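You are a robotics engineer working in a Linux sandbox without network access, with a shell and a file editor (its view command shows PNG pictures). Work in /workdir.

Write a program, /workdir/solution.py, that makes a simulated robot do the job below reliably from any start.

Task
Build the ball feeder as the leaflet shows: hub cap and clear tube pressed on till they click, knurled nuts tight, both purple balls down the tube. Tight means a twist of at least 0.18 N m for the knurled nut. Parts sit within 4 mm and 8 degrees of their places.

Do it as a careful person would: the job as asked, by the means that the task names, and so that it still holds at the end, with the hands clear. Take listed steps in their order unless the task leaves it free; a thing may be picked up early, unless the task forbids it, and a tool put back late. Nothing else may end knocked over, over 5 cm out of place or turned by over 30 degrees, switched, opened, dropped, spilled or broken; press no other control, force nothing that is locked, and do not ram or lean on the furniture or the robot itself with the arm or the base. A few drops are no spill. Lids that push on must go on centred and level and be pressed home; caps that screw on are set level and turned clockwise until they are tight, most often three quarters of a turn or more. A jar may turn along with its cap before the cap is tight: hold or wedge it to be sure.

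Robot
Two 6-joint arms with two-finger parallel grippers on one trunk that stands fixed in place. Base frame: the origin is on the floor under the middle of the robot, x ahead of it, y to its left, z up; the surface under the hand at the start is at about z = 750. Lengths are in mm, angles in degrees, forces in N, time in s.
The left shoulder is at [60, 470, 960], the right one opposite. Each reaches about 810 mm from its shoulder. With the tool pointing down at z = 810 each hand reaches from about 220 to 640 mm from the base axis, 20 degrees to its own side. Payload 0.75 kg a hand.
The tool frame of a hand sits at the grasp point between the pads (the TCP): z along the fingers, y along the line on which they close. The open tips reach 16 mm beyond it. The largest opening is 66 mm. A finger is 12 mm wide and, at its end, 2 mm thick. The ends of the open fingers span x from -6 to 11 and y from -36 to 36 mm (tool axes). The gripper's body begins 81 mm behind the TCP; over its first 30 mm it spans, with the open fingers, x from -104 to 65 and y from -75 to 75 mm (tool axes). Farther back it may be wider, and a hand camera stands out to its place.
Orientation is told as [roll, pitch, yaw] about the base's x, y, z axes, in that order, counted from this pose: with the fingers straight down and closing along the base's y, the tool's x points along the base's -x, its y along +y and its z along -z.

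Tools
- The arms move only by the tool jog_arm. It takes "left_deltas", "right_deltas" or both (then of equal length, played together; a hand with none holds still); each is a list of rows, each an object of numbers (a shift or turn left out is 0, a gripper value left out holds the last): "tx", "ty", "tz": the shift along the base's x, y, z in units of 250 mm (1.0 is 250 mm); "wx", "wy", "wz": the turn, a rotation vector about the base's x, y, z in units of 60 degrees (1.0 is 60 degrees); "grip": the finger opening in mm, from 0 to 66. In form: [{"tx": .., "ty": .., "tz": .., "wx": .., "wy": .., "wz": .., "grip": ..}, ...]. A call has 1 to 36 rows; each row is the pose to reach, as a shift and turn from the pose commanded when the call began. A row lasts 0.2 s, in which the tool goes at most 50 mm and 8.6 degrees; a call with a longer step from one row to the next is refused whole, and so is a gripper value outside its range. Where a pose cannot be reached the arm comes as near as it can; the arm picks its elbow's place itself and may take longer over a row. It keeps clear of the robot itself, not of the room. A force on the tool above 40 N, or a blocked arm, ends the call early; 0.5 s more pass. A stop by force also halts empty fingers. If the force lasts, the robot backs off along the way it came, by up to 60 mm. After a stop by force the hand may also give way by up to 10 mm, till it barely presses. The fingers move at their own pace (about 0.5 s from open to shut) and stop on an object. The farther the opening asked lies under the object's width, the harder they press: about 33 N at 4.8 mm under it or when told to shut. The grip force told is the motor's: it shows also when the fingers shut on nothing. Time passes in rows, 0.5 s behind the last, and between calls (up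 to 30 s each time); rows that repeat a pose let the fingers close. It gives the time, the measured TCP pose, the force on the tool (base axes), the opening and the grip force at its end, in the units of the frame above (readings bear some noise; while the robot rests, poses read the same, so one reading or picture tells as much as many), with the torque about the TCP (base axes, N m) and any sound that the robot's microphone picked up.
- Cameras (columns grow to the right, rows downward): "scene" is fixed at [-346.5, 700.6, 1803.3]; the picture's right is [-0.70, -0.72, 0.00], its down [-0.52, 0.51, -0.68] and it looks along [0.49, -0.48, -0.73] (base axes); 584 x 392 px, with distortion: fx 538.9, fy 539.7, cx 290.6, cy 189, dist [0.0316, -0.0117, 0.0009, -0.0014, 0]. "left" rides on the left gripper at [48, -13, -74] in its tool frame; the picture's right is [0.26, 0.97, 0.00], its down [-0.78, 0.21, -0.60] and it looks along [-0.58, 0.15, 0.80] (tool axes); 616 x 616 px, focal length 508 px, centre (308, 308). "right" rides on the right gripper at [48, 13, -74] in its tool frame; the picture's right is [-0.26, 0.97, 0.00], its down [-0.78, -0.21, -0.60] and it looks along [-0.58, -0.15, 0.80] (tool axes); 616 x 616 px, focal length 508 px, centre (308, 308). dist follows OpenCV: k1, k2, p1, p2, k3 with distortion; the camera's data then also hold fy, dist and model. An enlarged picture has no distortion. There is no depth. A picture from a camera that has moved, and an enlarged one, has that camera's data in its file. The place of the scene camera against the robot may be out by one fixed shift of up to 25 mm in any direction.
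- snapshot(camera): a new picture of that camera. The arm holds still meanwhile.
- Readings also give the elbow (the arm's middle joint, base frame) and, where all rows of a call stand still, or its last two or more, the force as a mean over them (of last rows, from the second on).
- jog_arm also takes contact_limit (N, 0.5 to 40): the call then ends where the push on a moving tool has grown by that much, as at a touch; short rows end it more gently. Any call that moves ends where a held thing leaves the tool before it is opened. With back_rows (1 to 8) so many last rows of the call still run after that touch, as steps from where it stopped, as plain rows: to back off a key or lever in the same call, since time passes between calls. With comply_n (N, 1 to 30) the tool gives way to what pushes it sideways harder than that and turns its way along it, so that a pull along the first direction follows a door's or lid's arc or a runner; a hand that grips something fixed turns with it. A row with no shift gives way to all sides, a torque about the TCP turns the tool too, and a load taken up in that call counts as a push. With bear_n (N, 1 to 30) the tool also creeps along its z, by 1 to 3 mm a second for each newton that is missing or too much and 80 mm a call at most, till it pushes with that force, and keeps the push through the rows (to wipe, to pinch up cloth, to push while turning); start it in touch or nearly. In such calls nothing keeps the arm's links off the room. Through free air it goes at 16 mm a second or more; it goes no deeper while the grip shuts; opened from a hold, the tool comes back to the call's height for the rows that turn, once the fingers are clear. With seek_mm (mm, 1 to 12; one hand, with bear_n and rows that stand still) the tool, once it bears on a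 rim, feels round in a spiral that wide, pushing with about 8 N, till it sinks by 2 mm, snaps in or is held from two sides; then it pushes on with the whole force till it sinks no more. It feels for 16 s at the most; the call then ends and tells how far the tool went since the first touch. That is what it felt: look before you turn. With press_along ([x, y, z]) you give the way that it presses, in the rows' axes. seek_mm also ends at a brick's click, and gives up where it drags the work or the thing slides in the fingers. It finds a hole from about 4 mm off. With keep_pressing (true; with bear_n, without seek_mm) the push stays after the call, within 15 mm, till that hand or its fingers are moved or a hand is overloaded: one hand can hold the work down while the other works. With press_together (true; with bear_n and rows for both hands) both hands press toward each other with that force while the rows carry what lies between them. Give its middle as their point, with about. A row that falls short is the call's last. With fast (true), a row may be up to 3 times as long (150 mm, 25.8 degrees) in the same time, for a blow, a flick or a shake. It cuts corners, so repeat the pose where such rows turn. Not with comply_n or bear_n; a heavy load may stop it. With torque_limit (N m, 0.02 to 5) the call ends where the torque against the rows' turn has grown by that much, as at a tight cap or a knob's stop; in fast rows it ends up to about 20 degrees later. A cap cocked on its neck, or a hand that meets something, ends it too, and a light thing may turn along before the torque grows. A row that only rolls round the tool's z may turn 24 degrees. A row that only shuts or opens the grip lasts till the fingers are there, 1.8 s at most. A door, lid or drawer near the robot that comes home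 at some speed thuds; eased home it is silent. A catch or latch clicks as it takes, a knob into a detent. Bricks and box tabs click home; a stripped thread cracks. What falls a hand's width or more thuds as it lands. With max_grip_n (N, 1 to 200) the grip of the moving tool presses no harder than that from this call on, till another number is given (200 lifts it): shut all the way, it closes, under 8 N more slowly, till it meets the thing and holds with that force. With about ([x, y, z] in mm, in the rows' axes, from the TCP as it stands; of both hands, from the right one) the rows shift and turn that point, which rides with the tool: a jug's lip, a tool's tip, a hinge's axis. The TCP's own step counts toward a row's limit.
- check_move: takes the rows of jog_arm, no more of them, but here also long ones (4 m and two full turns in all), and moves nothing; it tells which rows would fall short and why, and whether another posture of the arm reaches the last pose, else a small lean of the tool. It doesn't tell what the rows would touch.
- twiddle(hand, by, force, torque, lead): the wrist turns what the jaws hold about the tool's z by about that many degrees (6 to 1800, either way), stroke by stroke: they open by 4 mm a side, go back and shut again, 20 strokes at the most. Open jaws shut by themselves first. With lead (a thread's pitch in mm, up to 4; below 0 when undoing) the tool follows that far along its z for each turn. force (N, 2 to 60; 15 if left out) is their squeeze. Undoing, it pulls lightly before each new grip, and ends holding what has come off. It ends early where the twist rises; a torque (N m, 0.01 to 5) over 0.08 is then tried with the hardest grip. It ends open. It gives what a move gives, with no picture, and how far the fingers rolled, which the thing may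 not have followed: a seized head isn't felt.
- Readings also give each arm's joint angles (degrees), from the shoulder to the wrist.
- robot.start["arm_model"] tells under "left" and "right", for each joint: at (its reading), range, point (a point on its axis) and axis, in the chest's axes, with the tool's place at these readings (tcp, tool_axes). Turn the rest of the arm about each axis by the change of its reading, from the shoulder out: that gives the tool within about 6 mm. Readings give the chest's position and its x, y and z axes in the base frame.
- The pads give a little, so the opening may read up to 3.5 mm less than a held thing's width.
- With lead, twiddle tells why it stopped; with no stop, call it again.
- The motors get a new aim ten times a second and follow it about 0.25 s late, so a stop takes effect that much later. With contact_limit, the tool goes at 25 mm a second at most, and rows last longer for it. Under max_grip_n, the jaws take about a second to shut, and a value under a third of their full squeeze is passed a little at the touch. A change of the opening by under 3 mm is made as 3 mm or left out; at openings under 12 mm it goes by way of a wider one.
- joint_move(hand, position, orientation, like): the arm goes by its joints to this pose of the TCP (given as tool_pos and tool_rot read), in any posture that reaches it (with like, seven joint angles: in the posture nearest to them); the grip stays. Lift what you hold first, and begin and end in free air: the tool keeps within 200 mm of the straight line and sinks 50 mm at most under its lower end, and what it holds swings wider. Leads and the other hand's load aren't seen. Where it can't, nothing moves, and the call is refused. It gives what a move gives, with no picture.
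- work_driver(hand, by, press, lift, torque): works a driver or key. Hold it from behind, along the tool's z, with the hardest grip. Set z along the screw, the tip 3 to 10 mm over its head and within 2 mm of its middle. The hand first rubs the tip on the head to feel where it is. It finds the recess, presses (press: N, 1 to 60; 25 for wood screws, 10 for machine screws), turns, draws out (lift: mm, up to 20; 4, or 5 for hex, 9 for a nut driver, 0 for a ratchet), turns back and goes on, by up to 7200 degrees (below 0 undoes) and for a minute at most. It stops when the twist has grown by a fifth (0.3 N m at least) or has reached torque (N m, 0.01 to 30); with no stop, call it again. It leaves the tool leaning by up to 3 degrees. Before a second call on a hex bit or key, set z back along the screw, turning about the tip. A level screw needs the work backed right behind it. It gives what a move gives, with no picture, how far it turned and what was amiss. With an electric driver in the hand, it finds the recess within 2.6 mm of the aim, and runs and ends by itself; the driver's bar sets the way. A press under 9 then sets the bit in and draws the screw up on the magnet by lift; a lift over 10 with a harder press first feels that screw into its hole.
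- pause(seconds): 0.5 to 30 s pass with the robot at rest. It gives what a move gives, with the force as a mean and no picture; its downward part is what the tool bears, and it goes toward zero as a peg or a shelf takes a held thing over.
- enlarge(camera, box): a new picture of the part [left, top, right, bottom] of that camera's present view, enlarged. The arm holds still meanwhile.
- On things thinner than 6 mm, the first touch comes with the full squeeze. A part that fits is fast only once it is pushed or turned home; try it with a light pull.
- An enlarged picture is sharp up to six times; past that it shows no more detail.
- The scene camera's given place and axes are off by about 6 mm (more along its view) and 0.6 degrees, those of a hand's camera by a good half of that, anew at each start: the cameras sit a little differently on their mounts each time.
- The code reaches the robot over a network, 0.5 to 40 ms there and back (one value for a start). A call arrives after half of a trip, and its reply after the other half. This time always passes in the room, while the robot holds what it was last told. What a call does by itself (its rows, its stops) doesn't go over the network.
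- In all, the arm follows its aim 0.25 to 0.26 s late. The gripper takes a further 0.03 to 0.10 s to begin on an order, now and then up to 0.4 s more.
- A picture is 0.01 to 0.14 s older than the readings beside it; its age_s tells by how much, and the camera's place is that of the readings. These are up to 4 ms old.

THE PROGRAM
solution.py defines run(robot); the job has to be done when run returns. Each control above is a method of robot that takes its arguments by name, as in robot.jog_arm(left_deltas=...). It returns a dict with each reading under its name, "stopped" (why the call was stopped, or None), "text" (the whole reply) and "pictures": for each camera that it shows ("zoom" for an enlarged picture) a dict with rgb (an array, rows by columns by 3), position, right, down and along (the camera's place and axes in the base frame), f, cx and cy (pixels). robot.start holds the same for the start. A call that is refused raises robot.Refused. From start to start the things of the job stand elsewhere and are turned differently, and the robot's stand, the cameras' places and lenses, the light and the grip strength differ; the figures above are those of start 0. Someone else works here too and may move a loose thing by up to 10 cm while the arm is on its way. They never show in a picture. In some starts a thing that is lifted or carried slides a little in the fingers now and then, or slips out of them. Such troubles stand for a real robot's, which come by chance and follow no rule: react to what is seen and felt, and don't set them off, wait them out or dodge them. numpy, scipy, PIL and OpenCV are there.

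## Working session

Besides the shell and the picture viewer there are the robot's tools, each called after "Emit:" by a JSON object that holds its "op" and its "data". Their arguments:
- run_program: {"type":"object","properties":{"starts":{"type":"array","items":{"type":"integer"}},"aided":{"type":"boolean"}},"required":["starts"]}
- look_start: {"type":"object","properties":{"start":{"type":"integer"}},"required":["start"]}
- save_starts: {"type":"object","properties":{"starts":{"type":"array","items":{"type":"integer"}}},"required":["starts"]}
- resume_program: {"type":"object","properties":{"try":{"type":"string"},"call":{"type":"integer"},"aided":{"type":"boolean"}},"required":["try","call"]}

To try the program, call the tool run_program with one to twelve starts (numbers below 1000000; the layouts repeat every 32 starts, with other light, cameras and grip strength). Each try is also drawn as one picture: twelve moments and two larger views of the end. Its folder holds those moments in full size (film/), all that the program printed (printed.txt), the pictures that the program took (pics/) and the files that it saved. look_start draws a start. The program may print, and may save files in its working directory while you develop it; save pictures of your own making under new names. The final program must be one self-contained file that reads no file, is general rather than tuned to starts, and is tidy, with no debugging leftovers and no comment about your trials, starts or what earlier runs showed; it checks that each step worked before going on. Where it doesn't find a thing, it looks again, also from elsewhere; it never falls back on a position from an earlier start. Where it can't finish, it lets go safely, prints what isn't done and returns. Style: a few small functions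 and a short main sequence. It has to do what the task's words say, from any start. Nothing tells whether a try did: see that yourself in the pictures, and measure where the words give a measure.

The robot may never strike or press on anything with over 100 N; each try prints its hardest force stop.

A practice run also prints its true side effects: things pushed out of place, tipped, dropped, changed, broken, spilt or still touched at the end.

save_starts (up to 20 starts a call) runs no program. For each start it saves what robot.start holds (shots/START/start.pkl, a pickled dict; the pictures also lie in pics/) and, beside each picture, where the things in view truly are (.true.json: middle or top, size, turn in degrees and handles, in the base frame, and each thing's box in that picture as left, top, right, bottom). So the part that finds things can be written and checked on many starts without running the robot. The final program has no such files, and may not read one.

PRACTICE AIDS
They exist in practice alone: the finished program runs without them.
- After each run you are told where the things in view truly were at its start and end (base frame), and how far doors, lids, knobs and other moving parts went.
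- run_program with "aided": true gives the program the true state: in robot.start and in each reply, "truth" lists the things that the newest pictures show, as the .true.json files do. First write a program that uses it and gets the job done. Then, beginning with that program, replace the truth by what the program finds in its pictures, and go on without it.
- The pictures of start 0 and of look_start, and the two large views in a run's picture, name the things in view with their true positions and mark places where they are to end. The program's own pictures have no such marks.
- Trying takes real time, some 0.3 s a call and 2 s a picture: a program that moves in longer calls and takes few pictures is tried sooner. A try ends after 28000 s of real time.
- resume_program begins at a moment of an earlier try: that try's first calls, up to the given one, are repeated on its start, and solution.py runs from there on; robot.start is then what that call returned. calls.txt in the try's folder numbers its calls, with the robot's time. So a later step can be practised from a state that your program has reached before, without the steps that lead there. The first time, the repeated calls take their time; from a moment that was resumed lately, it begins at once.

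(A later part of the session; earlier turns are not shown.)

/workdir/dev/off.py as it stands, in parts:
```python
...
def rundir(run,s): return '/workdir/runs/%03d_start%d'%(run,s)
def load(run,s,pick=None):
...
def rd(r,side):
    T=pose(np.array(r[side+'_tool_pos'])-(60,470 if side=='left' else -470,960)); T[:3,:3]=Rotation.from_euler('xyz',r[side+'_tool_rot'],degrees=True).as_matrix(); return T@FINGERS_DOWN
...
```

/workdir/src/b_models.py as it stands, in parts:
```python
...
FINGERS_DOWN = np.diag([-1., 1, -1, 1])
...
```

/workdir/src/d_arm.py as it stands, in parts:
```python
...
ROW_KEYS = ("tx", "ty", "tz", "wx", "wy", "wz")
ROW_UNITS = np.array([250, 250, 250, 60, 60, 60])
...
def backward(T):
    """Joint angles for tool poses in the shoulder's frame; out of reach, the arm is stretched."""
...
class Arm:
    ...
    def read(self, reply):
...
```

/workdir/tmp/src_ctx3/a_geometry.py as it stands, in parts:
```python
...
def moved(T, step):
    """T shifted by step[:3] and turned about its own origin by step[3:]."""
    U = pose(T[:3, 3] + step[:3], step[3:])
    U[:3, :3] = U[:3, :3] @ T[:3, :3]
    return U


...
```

View /workdir/start0/pics/000_scene.png

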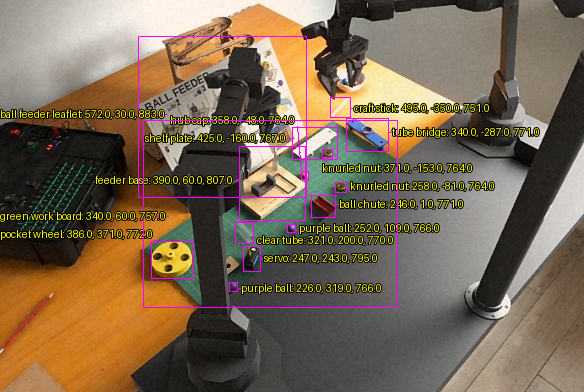

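View /workdir/runs/014_start0/film.png

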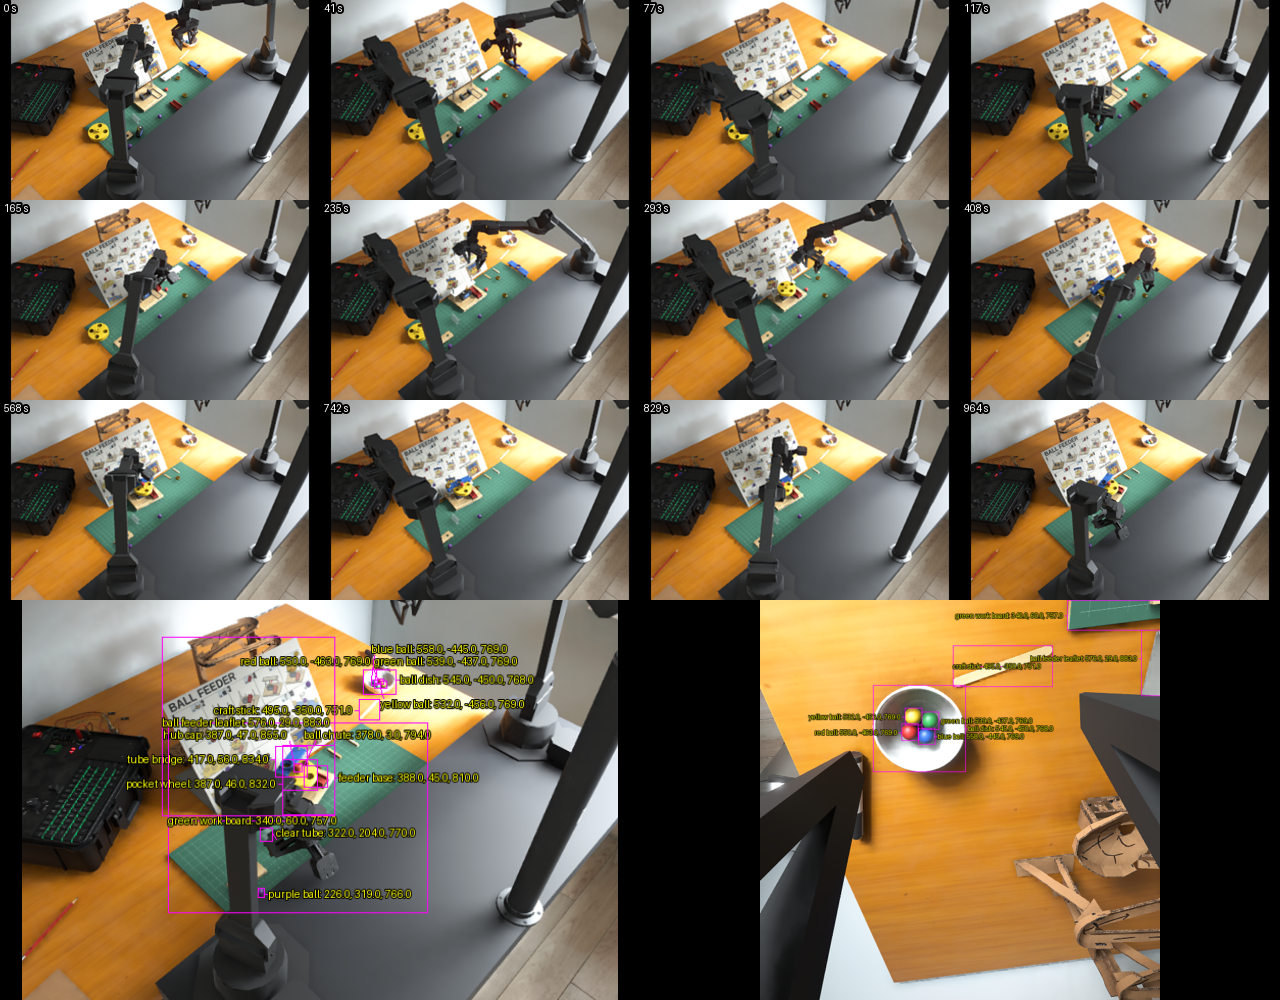

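```bash
cd /workdir; grep -v "look\|line_up" runs/014_start0/log.txt | cut -c1-200 | sed -n '150,260p'; cat runs/014_start0/printed.txt | head -30; ls tmp | head -50
```

```text
 331  553.4    nut 0.00 [32.82 61.71 90.15]
 336  560.7    gripped 0.0 [ 1.2 -1.1 -0.7] [-0.08 -0.07 -0.01]
 337  567.8    turned [-1.88  3.53  4.79] [ 4.6 -4.3 -1.2] [0.09 0.03 0.03] -0.03
 340  569.9    nut 0.00 [32.78 61.66 89.39]
 345  580.6    gripped 0.0 [ 2.4 -2.9 -0.5] [-0.01  0.09 -0.01]
 346  587.7    turned [4.21 4.76 7.67] [ 4.2 -3.8 -1.2] [-0.01 -0.01  0.  ] -0.00
 349  589.8    nut 0.03 [32.71 61.83 90.01]
 354  600.2    gripped 0.0 [ 0.4 -3.2 -0.7] [-0.04  0.03 -0.01]
 355  607.4    turned [4.94 6.4  9.02] [ 0.8 -0.8 -1.8] [-0.06 -0.05 -0.01] 0.01
 358  609.8    nut 0.05 [32.64 61.96 90.21]
 363  620.6    gripped 0.0 [ 2.3 -2.5 -1.4] [-0.02  0.07 -0.01]
 364  627.8    turned [ 3.41  4.11 10.14] [ 4.6 -4.  -0.7] [ 0.09  0.06 -0.01] 0.01
 367  629.8    nut 0.15 [32.71 61.82 90.41]
 372  640.2    gripped 0.0 [ 2.2 -2.1 -1.7] [-0.08 -0.01  0.  ]
 373  647.3    turned [ 1.77  2.67 10.06] [ 4.3 -3.7 -0.6] [0.06 0.08 0.02] -0.02
 376  649.3    nut 0.14 [32.75 61.68 90.14]
 381  659.7    gripped 0.0 [ 1.5 -3.1 -0.9] [-0.07 -0.01  0.03]
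 382  666.8    turned [ 1.79  1.42 10.42] [ 4.5 -4.1 -1.3] [0.03 0.05 0.04] -0.04
 385  668.9    nut 0.15 [32.75 61.75 90.48]
 391  684.6    base [ 0.45 -0.79  0.   -0.02  0.01  0.29] met 0.17
 391  684.6    review 0.00 [-0.29 -0.04  0.67  0.09 -0.85 -0.04]
 391  684.6 ===== nut
 396  693.5 search nut 0.79 [ -17.7 -212.2   -0.6] 4 |
 396  693.5 plan nut cost 1.0 [('right', 0, 'tilts', [6, 10], array([ 32., -62.,  90.]))]
 398  696.8    track 0.85 [ 0.21 -0.05  0.01 -0.   -0.08 -0.3 ]
 400  698.6    track 0.84 [ 0.11 -0.   -0.24  0.02 -0.2   0.  ]
 403  702.5    closed 24.5 32.8 moved [ 0.22 -0.14  0.21  0.01  0.09 -0.2 ]
 406  711.1    hold 0.77 [ 0.31 -0.06 -0.62  0.01  0.84  0.  ] gap 24.5
 408  713.0    hold 0.77 [ 0.28  0.01 -0.67 -0.    0.86 -0.  ] gap 24.5
 417  720.3    lower [-0.32 -0.49 11.47] led 0.0 [-3.7 -6.  -0.5]
 418  722.3    lower [-0.44 -0.46 -2.51] led -5.0 [-4.6 -7.   4.8]
 418  722.3    lower [-0.44 -0.46  2.99] led -5.0 [-4.6 -7.   4.8]
 419  723.4    lower [-0.81  0.31  0.58] led -1.9 [-0.2  0.1  9.5]
 419  723.4    left 0.6
 421  725.6     jog_arm {} | heard: thud
 426  735.0    base [ 0.22 -0.18  0.   -0.02  0.01  0.19] met 0.22
 426  735.0    review 0.00 [-0.24 -0.69  0.78 -0.51  0.25 -0.02]
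 426  735.0 ===== tighten
 426  735.0 stroke left 155 tilt 15.0
 434  751.9    gripped 0.0 [-2.9  4.5 -0.5] [-0.13  0.   -0.03]
 435  756.9    turned [-1.85  1.89 14.73] [-1.3  2.9  0.6] [ 0.01 -0.03 -0.03] 0.03
 438  758.5    nut 0.00 [ 32.03 -63.41  90.17]
 440  764.5    gripped 0.0 [-3.7  6.4  0. ] [-0.11 -0.03 -0.04]
 441  769.4    turned [-1.14 -0.13  9.94] [-5.3  6.4  0.6] [-0.03 -0.1   0.05] -0.03
 444  771.5    nut 0.00 [ 31.89 -63.11  90.57]
 449  779.6    gripped 0.0 [-2.5  2.7 -1.6] [-0.11 -0.08 -0.04]
 450  784.5    turned [-2.48  1.76 17.68] [-2.2  3.   0.4] [-0.03 -0.11  0.03] -0.01
 453  786.2    nut 0.00 [ 32.37 -63.33  91.52]
 458  794.5    gripped 0.0 [ 4.5 -6.8  0. ] [0.12 0.04 0.03]
 459  799.4    turned [-2.44  2.21 19.61] [-1.9  1.2  0.1] [-0.02 -0.09  0.02] -0.00
 462  801.1    nut 0.00 [ 31.61 -62.96  91.92]
 467  809.2    gripped 0.0 [ 1.4 -1.8  0.8] [0.04 0.07 0.03]
 468  814.2    turned [ 0.55  1.42 11.81] [-3.6  4.3  0.7] [-0.04 -0.1   0.04] -0.01
 471  816.2    nut 0.00 [ 31.91 -63.13  90.9 ]
 476  824.4    gripped 0.0 [ 1.7 -2.2  0.5] [0.08 0.06 0.  ]
 477  829.3    turned [-3.24  3.17 13.34] [0.4 1.1 0.6] [ 0.05  0.08 -0.05] 0.03
 480  831.0    nut 0.00 [ 32.09 -63.35  90.  ]
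 485  839.3    gripped 0.0 [-1.2  1.9 -1. ] [-0.07 -0.1  -0.05]
 486  844.5    turned [-2.16  4.41  6.45] [-0.2  0.3 -0.4] [0.11 0.09 0.01] -0.05
 489  846.4    nut 0.00 [ 31.88 -63.17  89.1 ]
 494  854.6    gripped 0.0 [ 3.  -5.5  0. ] [0.08 0.06 0.01]
 495  859.5    turned [-1.17  2.35 14.16] [-3.5  3.6  0.4] [-0.07 -0.08  0.04] -0.01
 498  861.4    nut 0.00 [ 32.22 -63.29  88.82]
 503  869.7    gripped 0.0 [ 3.7 -4.7  1. ] [0.09 0.01 0.03]
 504  874.6    turned [-2.58  2.39 16.62] [-0.1  1.5  0.8] [-0.04 -0.05  0.04] -0.02
 507  876.2    nut 0.00 [ 31.64 -62.99  88.53]
 509  882.2    gripped 0.0 [-3.8  7.1 -1.7] [-0.13  0.    0.02]
 510  887.2    turned [-0.39  1.49  9.13] [-4.9  5.3 -0.4] [-0.09 -0.04  0.04] -0.01
 513  889.6    nut 0.00 [ 31.96 -63.21  88.74]
 518  897.9    gripped 0.0 [-2.7  3.7  1.3] [-0.1  -0.05 -0.04]
 519  902.8    turned [1.75 5.56 8.22] [-7.3  8.1  0.9] [-0.07 -0.07  0.09] -0.06
 522  904.9    nut 0.00 [ 32.1  -63.28  89.23]
 527  913.0    gripped 0.0 [-0.9 -2.8  3.3] [-0.07 -0.09 -0.02]
 528  917.9    turned [ 7.44 10.22  8.  ] [-5.3  6.3 -0.2] [-0.02 -0.12  0.02] 0.01
 531  920.0    nut 0.00 [ 32.23 -63.35  89.37]
 538  937.0    base [ 0.26 -0.27  0.   -0.02  0.01 -0.2 ] met 0.21
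 538  937.0    review 0.00 [ 0.48  0.08 -0.05 -0.3   0.01  0.1 ]
 538  937.0 ===== tube
 543  946.5 search tube 0.78 [-94.1 146.6  12.4] 90 |
 543  946.5 plan tube cost 3.0 [('left', 1, 'tilts', [35, 55], array([32., -0., 84.]))]
 545  952.9    track 0.73 [ 0.83  0.07 -0.04 -0.03 -0.18  0.46]
 547  954.3    track 0.81 [-0.05  0.18 -0.13 -0.1  -0.72  0.4 ]
 555  961.4    closed 0.0 19.5 moved [-0.06 -0.09  0.08 -0.06  0.    0.08]
 557  963.8 Traceback (most recent call last):
  File "solution.py", line 1507, in run
    try: _run(_Spy(robot))
         ~~~~^^^^^^^^^^^^^
  File "solution.py", line 1471, in run
    mount(bench, part)
    ~~~~~^^^^^^^^^^^^^
  File "solution.py", line 1452, in mount
    arm = fetch(bench, part)
  File "solution.py", line 1339, in fetch
    pick(bench, arm, part, grip)
    ~~~~^^^^^^^^^^^^^^^^^^^^^^^^
  File "solution.py", line 1265, in pick
    raise Trouble("the grip missed the " + part.name)
<run_path>.Trouble: the grip missed the tube

 557  963.8 cpu 54.316803082

  File "solution.py", line 1507, in run
    try: _run(_Spy(robot))
         ~~~~^^^^^^^^^^^^^
  File "solution.py", line 1471, in run
    mount(bench, part)
    ~~~~~^^^^^^^^^^^^^
  File "solution.py", line 1452, in mount
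    arm = fetch(bench, part)
  File "solution.py", line 1339, in fetch
    pick(bench, arm, part, grip)
    ~~~~^^^^^^^^^^^^^^^^^^^^^^^^
  File "solution.py", line 1265, in pick
    raise Trouble("the grip missed the " + part.name)
<run_path>.Trouble: the grip missed the tube

a.png
b.png
bund.pkl
col.pkl
ims0.pkl
ims1.pkl
ims10.pkl
ims11.pkl
ims12.pkl
ims14.pkl
ims15.pkl
ims2.pkl
ims4.pkl
ims6.pkl
ims7.pkl
ims9.pkl
lines.pkl
mounts.pkl
o1.txt
o2.txt
poses4.pkl
src_ctx3
v
```

```bash
cd /workdir; cat dev/j1.py; export OMP_NUM_THREADS=1; python3 dev/j1.py 14 0 60 135 | cut -c1-230
```

```text
exec(open('/workdir/dev/off.py').read())
rec=pickle.load(open(rundir(int(sys.argv[1]),int(sys.argv[2]))+'/rec.pkl','rb')); lo,hi=int(sys.argv[3]),int(sys.argv[4])
st=pickle.load(open('/workdir/shots/%s/start.pkl'%sys.argv[2],'rb'))
def rd(r,side):
    T=pose(np.array(r[side+'_tool_pos'])-(60,470 if side=='left' else -470,960)); T[:3,:3]=Rotation.from_euler('xyz',r[side+'_tool_rot'],degrees=True).as_matrix(); return T@FINGERS_DOWN
cmd={s:rd(st,s) for s in('left','right')}
for n,name,kw,r in rec['calls']:
    if name!='jog_arm': continue
    side='left' if 'left_deltas' in kw else 'right'; row=kw[side+'_deltas'][-1]
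    cmd[side]=moved(cmd[side],np.array([row[k] for k in ROW_KEYS])*ROW_UNITS)
    if lo<=n<=hi: print(n,side,len(kw[side+'_deltas']),'read',backward(rd(r,side)),'read-cmd',backward(rd(r,side))-backward(cmd[side]),r[side+'_contact_force'])
60 left 12 read [-57.22 -14.37 127.93   0.02  65.52 -41.52] read-cmd [ 0.29 -1.41 -0.02 -0.44  0.54  0.71] [0.4, -0.7, 1.2]
62 left 8 read [-51.28   0.68 129.02  -1.14  49.16  13.07] read-cmd [ 0.12 -1.1  -0.15 -0.93  1.23  0.89] [-0.4, -0.1, 1.4]
64 left 5 read [-51.17   6.17 131.66  -0.46  40.29  12.37] read-cmd [ 0.66 -1.49 -0.06 -1.7   1.33  2.11] [0.3, 0.1, 1.4]
66 left 4 read [-51.37   9.11 132.96   0.24  35.65  11.52] read-cmd [ 0.91 -1.48  0.36 -1.97  0.69  2.48] [0.3, -0.3, 1.7]
67 left 4 read [-51.74  11.14 133.09   0.28  33.5   11.11] read-cmd [ 0.78 -1.66  0.34 -2.24  0.8   2.49] [0.1, 0.1, 1.6]
68 left 1 read [-51.74  11.51 133.05   0.32  33.26  11.09] read-cmd [ 0.69 -1.49  0.25 -2.33  0.74  2.39] [-0.7, -0.1, 0.9]
69 left 2 read [-51.7   11.51 133.09   0.28  33.22  11.65] read-cmd [ 0.72 -1.5   0.29 -2.37  0.71  2.96] [-0.8, 0.4, 2.6]
70 left 8 read [-51.86   4.14 130.87   0.26  42.91  11.64] read-cmd [ 0.58 -0.15  0.62 -1.57  0.65  1.96] [1.0, -1.6, -3.7]
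71 left 22 read [ -50.47   38.39   69.78   -0.37   72.36 -141.86] read-cmd [-0.59 -0.15  0.42  1.19  0.7  -0.78] [-3.9, 4.7, -1.2]
73 left 4 read [ -50.56   38.4    72.24   -0.11   68.42 -141.82] read-cmd [-0.27  1.52 -0.82  1.17  1.7  -1.28] [3.7, -4.2, -1.8]
75 left 4 read [ -50.6    38.38   73.26   -0.33   66.68 -141.39] read-cmd [-0.24  1.34 -0.82  1.28  1.53 -1.07] [2.6, -3.9, -1.1]
76 left 1 read [ -50.58   38.38   73.62   -0.4    66.25 -141.34] read-cmd [-0.2   1.18 -0.47  1.13  1.09 -0.81] [3.5, -3.1, -1.7]
77 left 6 read [ -50.65   38.81   74.42   -0.41   65.02 -141.4 ] read-cmd [-0.28 -0.14 -0.25  1.12  1.13 -0.86] [-1.1, 0.3, 0.1]
78 left 6 read [ -50.63   40.54   75.08   -0.32   62.57 -141.5 ] read-cmd [-0.28 -0.08 -0.6   1.19  1.36 -0.96] [0.4, -0.6, 1.4]
79 left 4 read [ -50.62   40.7    75.71   -0.29   61.5  -141.5 ] read-cmd [-0.27 -0.51 -0.23  1.22  1.14 -0.96] [1.0, -0.1, 9.1]
80 left 3 read [ -50.63   40.7    75.67   -0.29   61.54 -141.61] read-cmd [-0.33  0.79 -0.29  1.07  1.   -0.91] [2.9, -2.6, 2.8]
81 left 2 read [ -50.64   40.71   75.69   -0.21   61.58 -141.76] read-cmd [-0.34  0.8  -0.27  1.15  1.05 -1.06] [2.7, -2.6, -0.6]
82 left 10 read [ -50.65   35.68   70.89   -0.39   71.68 -141.34] read-cmd [-0.23  1.68 -0.02  1.09  1.01 -0.72] [0.1, -1.5, -1.7]
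83 left 18 read [-52.56  30.55  74.23  -2.74  75.69 -31.71] read-cmd [ 0.26 -0.57  0.59 -0.47 -0.46  0.09] [-0.6, 0.7, 0.6]
85 left 11 read [-47.87  30.4   75.34  -2.28  73.55  38.08] read-cmd [ 0.39  1.35 -0.49 -1.26  1.3   0.62] [-0.4, -0.1, -2.1]
87 left 6 read [-65.65  26.14  80.31  -0.74  71.75  42.76] read-cmd [ 0.49  1.6  -1.   -1.24  1.48  0.66] [2.2, -5.7, -0.1]
89 left 12 read [-71.91  26.15  80.48   0.75  72.79 -38.83] read-cmd [ 0.46  0.73  0.61 -0.51 -0.53  0.9 ] [0.7, -3.0, -0.8]
91 left 6 read [-65.53  40.55  68.32  -3.91  72.73 -57.54] read-cmd [-0.24 -0.97  1.79  0.51 -0.88  0.14] [-1.7, 4.8, 0.7]
93 left 6 read [-65.14  43.32  71.73  -5.4   66.53 -56.57] read-cmd [-0.11 -0.98  1.1   0.28 -0.47 -0.27] [-0.9, 0.4, 1.3]
95 left 4 read [-65.4   44.62  72.6   -5.33  64.04 -56.38] read-cmd [ 0.18 -1.09  1.2  -0.13 -0.47 -0.21] [1.1, 0.1, 2.3]
96 left 5 read [-65.51  45.94  73.07  -5.27  62.27 -56.36] read-cmd [ 0.25 -1.04  1.27 -0.24 -0.56  0.06] [-0.5, 0.2, 1.5]
97 left 2 read [-65.59  46.04  73.17  -5.12  62.11 -56.4 ] read-cmd [ 0.17 -0.95  1.36 -0.09 -0.72  0.03] [-0.9, 1.4, 3.5]
98 left 8 read [-65.63  42.45  71.32  -4.92  68.05 -56.65] read-cmd [ 0.14  0.75  1.79 -0.07 -0.83  0.25] [0.8, -1.6, -2.2]
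99 left 29 read [-58.69  43.81  64.63   3.91  70.16 118.71] read-cmd [ 0.18  0.6  -1.97 -0.31  3.26  0.13] [-0.4, 0.8, 1.4]
101 left 6 read [-59.05  43.73  72.1    4.59  61.22 118.07] read-cmd [ 0.28  2.38 -2.11 -0.29  3.49  0.37] [3.4, -5.7, -2.0]
103 left 3 read [-59.07  43.15  73.04   4.72  59.11 117.88] read-cmd [ 0.29  2.17 -1.53 -0.63  3.06  0.66] [1.2, -2.6, -1.8]
104 left 1 read [-59.07  43.13  73.03   4.72  59.14 117.88] read-cmd [ 0.24  1.97 -1.32 -0.89  3.06  0.84] [0.5, -1.0, -1.3]
105 left 1 read [-59.06  43.1   72.81   5.27  59.03 117.65] read-cmd [ 0.2   1.74 -1.33 -0.59  2.94  0.78] [1.9, -3.1, -1.0]
106 left 1 read [-59.04  43.07  72.94   5.25  58.64 117.27] read-cmd [ 0.18  1.54 -1.15 -0.4   2.39  0.38] [1.6, -3.0, -1.8]
107 left 1 read [-59.07  43.07  72.95   5.06  59.23 117.83] read-cmd [ 0.11  1.34 -1.   -0.37  2.53  0.59] [0.3, -1.0, -1.5]
108 left 1 read [-59.06  43.07  72.94   5.    59.31 117.47] read-cmd [ 0.08  1.12 -0.86 -0.41  2.64  0.36] [0.7, -1.7, -1.5]
109 left 1 read [-59.08  43.06  72.95   5.05  59.18 117.43] read-cmd [ 0.02  0.89 -0.7  -0.37  2.6   0.15] [-0.6, 1.5, -0.2]
110 left 1 read [-59.03  43.06  72.63   4.91  59.14 118.17] read-cmd [ 0.    0.67 -0.87 -0.47  2.55  0.68] [-2.9, 3.8, 0.0]
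111 left 1 read [-59.06  43.1   72.53   5.16  59.36 117.62] read-cmd [-0.04  0.53 -1.07 -0.33  2.67  0.55] [-2.5, 3.9, 0.0]
112 left 7 read [-59.14  44.38  72.57   5.19  58.62 117.52] read-cmd [-0.12 -0.25 -1.26 -0.38  3.02  0.58] [-3.1, 3.4, 8.1]
113 left 3 read [-59.12  44.71  71.91   5.12  59.31 117.59] read-cmd [-0.14  0.25 -1.33 -0.3   3.13  0.51] [-3.4, 5.9, 5.4]
114 left 2 read [-58.99  44.88  71.9    5.13  58.92 117.51] read-cmd [-0.01  0.42 -1.34 -0.29  2.74  0.43] [-0.1, 0.9, 1.3]
115 left 10 read [-59.36  39.61  69.39   4.6   68.05 118.05] read-cmd [ 0.32  2.18 -0.76 -0.25  2.28  0.21] [-0.1, -1.2, -2.8]
116 left 22 read [-56.19  34.65  67.74   0.28  79.93 -33.02] read-cmd [ 0.06  0.86  1.07 -0.16 -0.55  0.71] [1.7, -1.7, -0.7]
118 left 11 read [-50.49  33.19  70.03  -2.64  76.22  37.46] read-cmd [ 0.29  1.55 -0.47 -0.72  1.21  0.3 ] [1.6, -2.1, -1.0]
120 left 13 read [-8.7   5.24 83.15  0.6  91.22 -0.29] read-cmd [ 0.55  0.93 -0.9  -1.19  0.52  0.85] [4.1, 0.2, 0.8]
121 right 10 read [47.02 18.34 87.   -4.98 74.84 47.93] read-cmd [ 0.12 -0.72 -0.04  0.24  0.31  0.07] [1.0, 0.1, 1.6]
123 right 12 read [ 37.39  18.27  86.87  -2.76  75.71 -37.14] read-cmd [-0.17  0.77 -0.56  0.89  1.43 -0.51] [1.3, 0.3, -0.6]
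125 right 23 read [ 31.33  24.81  98.29   6.22  54.84 117.21] read-cmd [ 0.64 -0.55 -0.24 -1.62  0.72  1.33] [0.3, -0.3, 2.4]
127 right 5 read [ 31.84  28.23 101.42   8.42  45.95 115.48] read-cmd [ 0.53 -0.63 -0.41 -2.32  0.99  2.35] [0.2, 0.1, 2.5]
129 right 4 read [ 32.09  30.15 102.16   9.59  43.04 114.6 ] read-cmd [ 0.59 -0.91  0.11 -2.43  0.64  2.56] [1.2, 1.1, 1.9]
130 right 5 read [ 32.21  32.17 101.69  10.32  41.44 114.21] read-cmd [ 0.54 -0.91  0.92 -2.14  0.45  2.58] [-2.3, -0.2, 1.0]
131 right 2 read [ 32.23  32.36 101.45  10.63  41.46 113.6 ] read-cmd [ 0.56 -0.72  0.68 -1.83  0.47  1.97] [-3.1, -1.3, 1.8]
132 right 8 read [ 32.28  27.22 100.36   8.74  48.02 116.12] read-cmd [ 0.56  0.79  0.63 -1.81  0.37  1.84] [0.4, 0.7, -2.5]
133 right 10 read [ 52.24  51.79  39.74   2.14  80.31 143.05] read-cmd [ 0.52  0.1   0.29 -1.16  0.73  0.65] [-4.7, -5.8, -1.5]
135 right 5 read [ 51.92  52.61  40.64   2.42  79.15 142.6 ] read-cmd [ 0.54  0.58 -1.29 -1.33  1.56  0.7 ] [1.6, 1.7, 0.8]
```

```bash
cd /workdir; cat > dev/k1.py <<'EOF'
exec(open('/workdir/dev/off.py').read())
def series(run,s,side,hi=10**9):
    rec=pickle.load(open(rundir(run,s)+'/rec.pkl','rb')); st=pickle.load(open('/workdir/shots/%d/start.pkl'%s,'rb'))
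    c=rd(st,side); c[:3,:3]=FINGERS_DOWN[:3,:3]; out=[]
    for n,name,kw,r in rec['calls']:
        if name!='jog_arm' or side+'_deltas' not in kw or n>hi: continue
        rows=[moved(c,np.array([row[k] for k in ROW_KEYS])*ROW_UNITS) for row in kw[side+'_deltas']]
        if r['stopped']: break
        out.append((n,np.array([c]+rows),backward(rd(r,side)),r)); c=rows[-1]
    return out
if __name__=='__main__':
  for side in('left','right'):
    S=series(14,0,side,290)
    C=np.array([x[1][-1] for x in S]); Q=np.array([x[2] for x in S]); dq=np.diff(Q,axis=0,prepend=Q[:1])
    last=np.array([backward(x[1][-1])-backward(x[1][max(0,len(x[1])-5)]) for x in S])
    good=(np.abs(last)>.6)&(np.abs(dq)>1.5)&(np.sign(dq)==np.sign(last))
    def res(p,full=False):
        D=C.copy(); D[:,:3,3]+=p[:3]; e=Q-backward(D)+np.sign(last)*p[3:9]-p[9:15]
        return e if full else np.r_[(e*good).ravel(),p[9:15]*.3]
    p=least_squares(res,np.zeros(15),loss='soft_l1',f_scale=.1).x; e=res(p,True)
    print(side,p[:3],'band',p[3:9],'bias',p[9:],'sd',[round(e[good[:,j],j].std(),3) for j in range(6)],good.sum(0))
    D=C.copy(); D[:,:3,3]+=p[:3]
    for k in range(8,60): print(S[k][0],len(S[k][1])-1,Q[k].round(0),'last',last[k].round(1),'r-c',(Q-backward(D))[k])
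EOF
export OMP_NUM_THREADS=1; python3 dev/k1.py | cut -c1-200
```

```text
left [-0.32 -1.16  7.56] band [0.12 0.77 0.5  0.19 0.25 0.24] bias [ 0.18  0.85  0.71 -0.08 -0.21  0.43] sd [np.float64(0.149), np.float64(0.404), np.float64(0.409), np.float64(0.15), np.float64(0.33)
18 6 [-8.  5. 85.  0. 90.  0.] last [  0.7   9.1 -18.3  -0.3   3.6  -6.4] r-c [-0.08  0.03  1.28 -0.02 -0.48  0.53]
36 14 [-69.  21.  75.   8.  99.  31.] last [-13.    3.3  -2.2   1.7   1.8   6.5] r-c [ 0.24  0.14  0.82 -0.34 -0.16  0.13]
38 9 [-30.  -8. 112.  -0.  74.  29.] last [ 14.9 -11.   14.6  -3.3  -9.7  -0.7] r-c [-0.07  1.52 -0.19  0.01  0.22  0.55]
40 7 [-64.   3. 100.   9.  95.  25.] last [-17.7   5.7  -6.2   4.8  10.9  -2.4] r-c [ 0.38  0.01  0.84 -0.43 -0.15  0.66]
42 11 [-27. -22. 125.  -1.  90.  -8.] last [10.5 -7.   6.7 -2.9 -1.1 -9. ] r-c [-0.01  0.7   0.13  0.26 -0.13  0.57]
44 9 [-10.  -9. 113.   8.  80.  58.] last [ 6.2  4.5 -4.1  3.4 -3.7 23.5] r-c [ 0.09  0.39  0.47 -0.27  0.22  0.17]
46 10 [-9.  5. 85.  1. 90. -0.] last [  0.4   4.7  -9.2  -2.3   3.5 -18.7] r-c [ 0.09 -0.03  1.3  -0.07 -0.58  0.76]
58 13 [-44. -16. 127.  -2.  67.  46.] last [-8.2 -4.7  9.8 -0.6 -5.5 11.1] r-c [ 0.47  0.52 -0.18 -0.05  0.82  0.26]
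60 12 [-57. -14. 128.   0.  66. -42.] last [ -3.2   0.4   0.1   0.3  -0.1 -22.2] r-c [ 0.35 -0.36  0.56 -0.24 -0.25  0.87]
62 8 [-51.   1. 129.  -1.  49.  13.] last [ 2.6  6.3  0.3 -0.6 -6.8 23.1] r-c [-0.23  0.    0.31  0.12 -0.    0.07]
64 5 [-51.   6. 132.  -0.  40.  12.] last [-0.3  4.9  2.   0.9 -7.4 -1.2] r-c [ 0.31 -0.19  0.19 -0.44  0.14  0.98]
66 4 [-51.   9. 133.   0.  36.  12.] last [-0.5  2.9  0.9  0.9 -4.  -1.1] r-c [ 0.56 -0.1   0.51 -0.56 -0.46  1.16]
67 4 [-52.  11. 133.   0.  33.  11.] last [-0.2  2.2  0.2  0.2 -2.3 -0.3] r-c [ 0.44 -0.23  0.42 -0.74 -0.33  1.07]
68 1 [-52.  12. 133.   0.  33.  11.] last [ 0.1  0.2  0.   0.1 -0.2  0.1] r-c [ 0.34 -0.06  0.33 -0.82 -0.38  0.95]
69 2 [-52.  12. 133.   0.  33.  12.] last [0. 0. 0. 0. 0. 0.] r-c [ 0.38 -0.07  0.37 -0.85 -0.42  1.52]
70 8 [-52.   4. 131.   0.  43.  12.] last [-0.  -3.7 -1.1 -0.2  4.9  0.2] r-c [ 0.23  1.04  0.98 -0.36 -0.54  0.91]
71 22 [ -50.   38.   70.   -0.   72. -142.] last [  0.3   4.3  -7.8  -0.4   3.7 -19.3] r-c [-0.15  0.24  1.24  0.28 -0.45  0.16]
73 4 [ -51.   38.   72.   -0.   68. -142.] last [-0.4 -1.7  3.7  0.3 -4.9  0.4] r-c [ 0.17  1.95 -0.06  0.21  0.57 -0.24]
75 4 [ -51.   38.   73.   -0.   67. -141.] last [-0.1  0.2  1.  -0.3 -1.6  0.2] r-c [ 0.21  1.8  -0.11  0.3   0.42  0.  ]
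76 1 [ -51.   38.   74.   -0.   66. -141.] last [-0.   0.2 -0.   0.1  0.  -0.2] r-c [ 0.24  1.64  0.25  0.15 -0.03  0.27]
77 6 [ -51.   39.   74.   -0.   65. -141.] last [ 0.   1.   0.5  0.  -1.  -0. ] r-c [0.17 0.39 0.36 0.13 0.05 0.23]
78 6 [ -51.   41.   75.   -0.   63. -142.] last [ 0.   1.1  0.6  0.  -1.7 -0. ] r-c [ 0.17  0.5  -0.09  0.18  0.33  0.18]
79 4 [ -51.   41.   76.   -0.   61. -142.] last [ 0.   0.6  0.3  0.  -0.9 -0. ] r-c [0.18 0.1  0.23 0.21 0.12 0.2 ]
80 3 [ -51.   41.   76.   -0.   62. -142.] last [ 0.1 -1.3  0.   0.2  0.2 -0.2] r-c [ 0.12  1.36  0.24  0.05 -0.05  0.25]
81 2 [ -51.   41.   76.   -0.   62. -142.] last [0. 0. 0. 0. 0. 0.] r-c [ 0.11  1.37  0.26  0.12 -0.    0.1 ]
82 10 [ -51.   36.   71.   -0.   72. -141.] last [-0.1 -1.6 -2.  -0.   3.7  0. ] r-c [ 0.22  1.98  0.96  0.14 -0.21  0.26]
83 18 [-53.  31.  74.  -3.  76. -32.] last [-0.4  3.1  0.4  0.2  0.7 13.7] r-c [ 0.24  0.24  0.69 -0.14 -0.58  0.23]
85 11 [-48.  30.  75.  -2.  74.  38.] last [ 1.2  0.   0.1  0.3 -0.4 19.4] r-c [ 0.15  1.58  0.6  -0.36 -0.06  0.35]
87 6 [-66.  26.  80.  -1.  72.  43.] last [-11.2  -2.8   3.4   1.   -1.2   3. ] r-c [ 0.22  1.75  0.26 -0.31 -0.04  0.29]
89 12 [-72.  26.  80.   1.  73. -39.] last [ -1.6   0.2  -0.3   0.1   0.7 -20.6] r-c [ 0.45  1.48  0.86 -0.28 -0.71  1.  ]
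91 6 [-66.  41.  68.  -4.  73. -58.] last [  4.4   9.6  -8.   -3.4   0.1 -11.7] r-c [-0.14  0.01  1.51  0.44 -0.71  0.52]
93 6 [-65.  43.  72.  -5.  67. -57.] last [ 0.2  2.   2.1 -0.9 -4.4  0.8] r-c [ 0.    0.12  0.59  0.23 -0.2   0.12]
95 4 [-65.  45.  73.  -5.  64. -56.] last [-0.6  1.4  0.8  0.5 -2.5  0.1] r-c [ 0.29  0.05  0.61 -0.18 -0.15  0.16]
96 5 [-66.  46.  73.  -5.  62. -56.] last [-0.1  1.1  0.3  0.2 -1.4 -0.2] r-c [ 0.36  0.13  0.61 -0.3  -0.21  0.44]
97 2 [-66.  46.  73.  -5.  62. -56.] last [0. 0. 0. 0. 0. 0.] r-c [ 0.27  0.22  0.7  -0.15 -0.36  0.4 ]
98 8 [-66.  42.  71.  -5.  68. -57.] last [-0.  -2.2 -1.   0.1  3.2 -0.3] r-c [ 0.25  1.76  1.44 -0.13 -0.63  0.64]
99 29 [-59.  44.  65.   4.  70. 119.] last [ 0.   9.7  0.5  0.  -0.1  0.6] r-c [ 0.24  0.34  0.07 -0.15  0.62  0.22]
101 6 [-59.  44.  72.   5.  61. 118.] last [-0.1 -0.4  4.3  0.4 -5.8 -0.4] r-c [ 0.35  2.35 -0.39 -0.07  0.95  0.41]
103 3 [-59.  43.  73.   5.  59. 118.] last [-0.  -0.4  0.4  0.5 -1.7 -0.5] r-c [ 0.35  2.15  0.2  -0.4   0.51  0.67]
104 1 [-59.  43.  73.   5.  59. 118.] last [ 0.   0.2 -0.2  0.2  0.  -0.2] r-c [ 0.3   1.95  0.41 -0.64  0.51  0.83]
105 1 [-59.  43.  73.   5.  59. 118.] last [ 0.   0.2 -0.2  0.2  0.  -0.2] r-c [ 0.26  1.72  0.39 -0.34  0.39  0.77]
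106 1 [-59.  43.  73.   5.  59. 117.] last [ 0.   0.2 -0.  -0.2  0.2  0. ] r-c [ 0.24  1.52  0.57 -0.16 -0.15  0.38]
107 1 [-59.  43.  73.   5.  59. 118.] last [ 0.   0.2 -0.1 -0.2  0.5  0.3] r-c [ 0.18  1.32  0.71 -0.14 -0.02  0.6 ]
108 1 [-59.  43.  73.   5.  59. 117.] last [ 0.   0.2 -0.2 -0.  -0.  -0.1] r-c [ 0.14  1.1   0.86 -0.18  0.1   0.37]
109 1 [-59.  43.  73.   5.  59. 117.] last [ 0.   0.2 -0.1  0.  -0.1  0.2] r-c [ 0.08  0.88  1.01 -0.13  0.06  0.16]
110 1 [-59.  43.  73.   5.  59. 118.] last [ 0.1  0.2 -0.2 -0.   0.   0.2] r-c [ 0.07  0.66  0.83 -0.24  0.01  0.69]
111 1 [-59.  43.  73.   5.  59. 118.] last [ 0.   0.2  0.1  0.1  0.1 -0.4] r-c [ 0.03  0.53  0.63 -0.09  0.13  0.55]
112 7 [-59.  44.  73.   5.  59. 118.] last [ 0.   1.   0.2  0.1 -0.8 -0.1] r-c [-0.05 -0.19  0.32 -0.13  0.53  0.59]
113 3 [-59.  45.  72.   5.  59. 118.] last [ 0.  -0.2 -0.6 -0.1  0.6  0.1] r-c [-0.08  0.28  0.28 -0.06  0.62  0.52]
114 2 [-59.  45.  72.   5.  59. 118.] last [0. 0. 0. 0. 0. 0.] r-c [ 0.06  0.46  0.27 -0.05  0.24  0.44]
115 10 [-59.  40.  69.   5.  68. 118.] last [-0.1 -2.  -1.5 -0.1  3.4  0.2] r-c [ 0.39  1.87  1.37 -0.07 -0.39  0.26]
116 22 [-56.  35.  68.   0.  80. -33.] last [  0.7  -0.7  -0.   -1.3   1.3 -18.9] r-c [ 0.05  1.61  1.24  0.15 -0.67  0.84]
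right [0.37 0.7  6.28] band [0.1  0.64 0.33 0.16 0.17 0.09] bias [ 0.03  0.75  0.39 -0.01  0.05 -0.2 ] sd [np.float64(0.15), np.float64(0.404), np.float64(0.478), np.float64(0.292), np.float64(0.357),
33 9 [ 32.  -1. 103.  -2.  88.  13.] last [ -4.6   4.3  -4.5  -4.3   2.2 -22. ] r-c [ 0.13 -0.14  0.73  0.23 -0.11  0.13]
35 7 [ 8.  5. 85. -0. 90. -1.] last [-11.4   2.6  -8.5   0.9   1.   -6.2] r-c [-0.09  0.07  0.94 -0.12 -0.41 -0.57]
47 15 [ 71.  39.  45.  -8. 106. -28.] last [11.4  5.7 -6.8 -1.5  2.7 -4.9] r-c [-0.17  0.74 -0.27  0.47  0.6  -0.13]
49 8 [ 48.   7.  95.  -5.  78. -11.] last [-10.2 -13.2  20.8   1.6 -11.5   7.4] r-c [ 0.35  1.1   0.29  0.11  0.1  -0.08]
51 7 [ 71.  27.  67. -11. 107. -18.] last [ 12.6  10.3 -14.5  -3.7  15.3  -3.9] r-c [-0.07  0.31  0.68  0.48 -0.13  0.06]
53 11 [ 48.  -7. 110.   2.  90.  29.] last [-6.3 -9.  11.7  3.7 -4.5 13. ] r-c [ 0.23  0.97 -0.18 -0.2   0.28 -0.4 ]
55 9 [ 31.  -0. 103.  -9.  85. -37.] last [ -6.    2.4  -2.4  -4.2  -1.8 -23.3] r-c [-0.18  0.2   0.53  0.5   0.29 -0.59]
57 10 [ 9.  5. 85. -1. 91.  1.] last [-7.3  1.7 -6.   2.8  1.7 11.8] r-c [ 0.19 -0.06  1.01 -0.03 -0.04 -0.12]
121 10 [47. 18. 87. -5. 75. 48.] last [11.6  4.1  0.5 -1.2 -4.6 14.3] r-c [0.15 0.02 0.08 0.12 0.31 0.  ]
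123 12 [ 37.  18.  87.  -3.  76. -37.] last [ -2.3   0.1  -0.3   0.4   0.4 -21.3] r-c [ 0.17  0.92  0.48 -0.02  0.24 -0.06]
125 23 [ 31.  25.  98.   6.  55. 117.] last [-0.9  0.7  1.5  1.6 -2.6 17.9] r-c [ 0.22  0.2  -0.05 -0.58  0.24  0.01]
127 5 [ 32.  28. 101.   8.  46. 115.] last [ 0.3  3.   2.7  2.4 -7.7 -2. ] r-c [ 0.1   0.24 -0.38 -1.08  0.6   0.74]
129 4 [ 32.  30. 102.  10.  43. 115.] last [ 0.2  2.2  0.2  1.3 -2.6 -1. ] r-c [ 0.16 -0.01  0.06 -1.12  0.31  0.86]
130 5 [ 32.  32. 102.  10.  41. 114.] last [ 0.1  1.7 -0.9  0.3 -1.2 -0.3] r-c [ 0.12  0.    0.84 -0.79  0.16  0.83]
131 2 [ 32.  32. 101.  11.  41. 114.] last [0. 0. 0. 0. 0. 0.] r-c [ 0.14  0.19  0.6  -0.48  0.18  0.23]
132 8 [ 32.  27. 100.   9.  48. 116.] last [ 0.  -2.7 -0.7 -0.8  3.3  1.1] r-c [ 0.14  1.58  0.77 -0.6  -0.06  0.29]
133 10 [ 52.  52.  40.   2.  80. 143.] last [  9.1  14.8 -27.3  -3.2  14.8  12.4] r-c [ 0.21 -0.17  2.01 -0.23 -0.69 -0.09]
135 5 [ 52.  53.  41.   2.  79. 143.] last [-0.3  0.3  2.   0.4 -1.7 -0.4] r-c [ 0.23  0.47  0.16 -0.39  0.28 -0.08]
137 4 [ 52.  52.  42.   2.  78. 143.] last [ 0.5 -1.5  1.9 -0.3 -1.7  0.3] r-c [-0.01  1.88 -0.49 -0.29  0.8  -0.11]
138 1 [ 52.  53.  43.   2.  77. 143.] last [-0.  -0.2  0.7  0.1 -0.6 -0.2] r-c [ 0.02  2.13 -0.18 -0.42  0.55  0.01]
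139 1 [ 52.  53.  43.   2.  77. 143.] last [-0.  -0.1  0.3  0.1 -0.4 -0.2] r-c [ 0.06  2.32 -0.23 -0.47  0.73  0.26]
140 1 [ 52.  53.  44.   2.  76. 143.] last [-0.  -0.1  0.3  0.1 -0.4 -0.3] r-c [ 0.07  2.37 -0.1  -0.49  0.5   0.2 ]
141 4 [ 52.  52.  44.   3.  75. 142.] last [-0.   0.7  0.6  0.1 -0.7 -0.3] r-c [ 0.03  1.65 -0.19 -0.35  0.46  0.16]
142 7 [ 52.  53.  46.   3.  73. 142.] last [-0.   0.6  1.4  0.1 -1.9 -0.2] r-c [ 0.07  0.67 -0.42 -0.51  0.71  0.28]
143 5 [ 52.  53.  48.   3.  70. 142.] last [-0.   0.6  1.   0.1 -1.6 -0.2] r-c [ 0.1   0.51 -0.28 -0.56  0.59  0.33]
144 3 [ 52.  53.  49.   3.  70. 142.] last [-0.1 -1.7  0.2  0.1 -0.1 -0.1] r-c [ 0.16  2.12  0.2  -0.42  0.17  0.53]
145 2 [ 52.  53.  49.   3.  70. 141.] last [0. 0. 0. 0. 0. 0.] r-c [ 0.15  2.03  0.29 -0.26  0.12 -0.12]
146 10 [ 52.  49.  42.   2.  81. 143.] last [-0.1 -1.  -2.8 -0.1  3.8  0.3] r-c [ 0.31  2.58 -0.16 -0.35  0.66 -0.19]
147 25 [ 53.  50.  36.   2.  89. -33.] last [  0.5  -0.5   0.6  -0.9  -0.1 -19.1] r-c [-0.32  1.02  0.05  0.26  0.34 -0.16]
149 11 [ 65.  49.  42. -12.  83.  44.] last [ 3.1 -0.3  1.4 -3.6 -1.4 21.7] r-c [-0.01  1.76  0.67  0.03 -0.15 -0.25]
151 15 [ 8.  6. 82.  1. 92.  0.] last [-12.9  -9.9   9.5   2.9   1.9  -9.9] r-c [ 0.17  1.49 -0.06 -0.03 -0.27 -0.  ]
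189 13 [59. 32. 77. -5. 71. 45.] last [11.1  5.9 -1.4 -1.3 -4.3  9.9] r-c [ 0.05  0.31  0.59  0.06  0.25 -0.47]
191 12 [ 53.  33.  76.  -2.  72. -35.] last [ -1.3   0.2  -0.6   0.4   0.5 -20.2] r-c [-0.15  0.21  0.95  0.31 -0.15 -0.47]
193 13 [ 9.  6. 84. -1. 92.  1.] last [-10.7  -6.5   2.1   0.5   4.4   8.5] r-c [ 0.05  1.22  0.1   0.02  0.11 -0.38]
227 8 [ 43.  -9. 119.  -5.  69.  50.] last [14.7 -5.8 15.5 -1.8 -9.7 21.6] r-c [-0.31  0.86 -0.48  0.24  0.88 -0.78]
229 12 [ 29.  -9. 121.  -3.  68. -39.] last [ -3.4   0.1   0.1   0.4  -0.  -22.4] r-c [ 0.11  0.27 -0.07  0.26  0.18 -0.34]
231 12 [25. 27. 95.  3. 73. 33.] last [-1.1  9.  -6.7  1.7  1.5 18.2] r-c [ 0.07  0.02  0.91 -0.07 -0.3  -0.67]
233 5 [25. 29. 99.  4. 67. 32.] last [ 0.6  1.9  3.5  0.6 -6.1 -1.2] r-c [-0.2   0.19 -0.03  0.07  0.23 -0.16]
235 4 [ 25.  31. 101.   4.  64.  31.] last [ 0.2  1.4  1.4  0.2 -2.7 -0.6] r-c [-0.17  0.03  0.16 -0.04 -0.06 -0.13]
236 5 [ 26.  32. 102.   4.  62.  31.] last [ 0.2  1.   0.8  0.3 -1.6 -0.1] r-c [-0.22 -0.12  0.38 -0.25 -0.36 -0.14]
237 2 [ 26.  32. 102.   5.  62.  31.] last [0. 0. 0. 0. 0. 0.] r-c [-0.19 -0.07  0.4  -0.15 -0.36 -0.07]
238 8 [ 26.  27. 100.   4.  69.  32.] last [ 0.  -2.7 -0.8 -0.2  3.5  0.5] r-c [-0.06  1.58  0.8   0.13 -0.41 -0.39]
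239 16 [ 51.  51.  38.   4.  82. 142.] last [  5.6   9.1 -14.5   0.4   3.5  24. ] r-c [-0.09  0.17  1.17 -0.22 -0.06 -0.58]
241 5 [ 52.  49.  44.   5.  76. 142.] last [-0.3 -2.4  6.4  1.3 -6.1 -1.1] r-c [ 0.31  2.17  0.09 -0.83  0.53  0.19]
243 3 [ 51.  49.  45.   6.  75. 141.] last [-0.1 -0.5  1.2  0.6 -1.2 -0.8] r-c [ 0.19  2.5  -0.35 -0.53  0.54  0.01]
244 1 [ 51.  49.  46.   6.  74. 141.] last [ 0.1 -0.2  0.5 -0.3 -0.2  0.1] r-c [ 0.12  2.32 -0.15 -0.34  0.39 -0.13]
245 6 [ 51.  49.  48.   6.  73. 140.] last [-0.   0.8  0.9  0.1 -0.9 -0.2] r-c [ 0.08  1.14 -0.01 -0.18  0.5  -0.23]
246 7 [ 51.  49.  51.   6.  69. 140.] last [-0.   0.4  1.3  0.1 -1.7 -0.3] r-c [ 0.13  0.41  0.12 -0.31  0.24 -0.07]
247 5 [ 51.  49.  52.   6.  67. 139.] last [-0.   0.6  1.2  0.1 -1.8 -0.4] r-c [ 0.16  0.16  0.33 -0.3   0.05  0.  ]
248 3 [ 51.  49.  52.   6.  67. 139.] last [-0.   0.1  0.1  0.  -0.2 -0. ] r-c [ 0.12  0.29  0.08 -0.27  0.33 -0.12]
249 3 [ 51.  50.  52.   6.  67. 139.] last [-0.   0.1  0.1  0.  -0.2 -0. ] r-c [ 0.18  0.55 -0.19 -0.41  0.5  -0.1 ]
250 3 [ 51.  50.  52.   6.  66. 139.] last [-0.   0.2  0.2  0.  -0.4 -0.1] r-c [ 0.14  0.58 -0.28 -0.33  0.61 -0.14]
```

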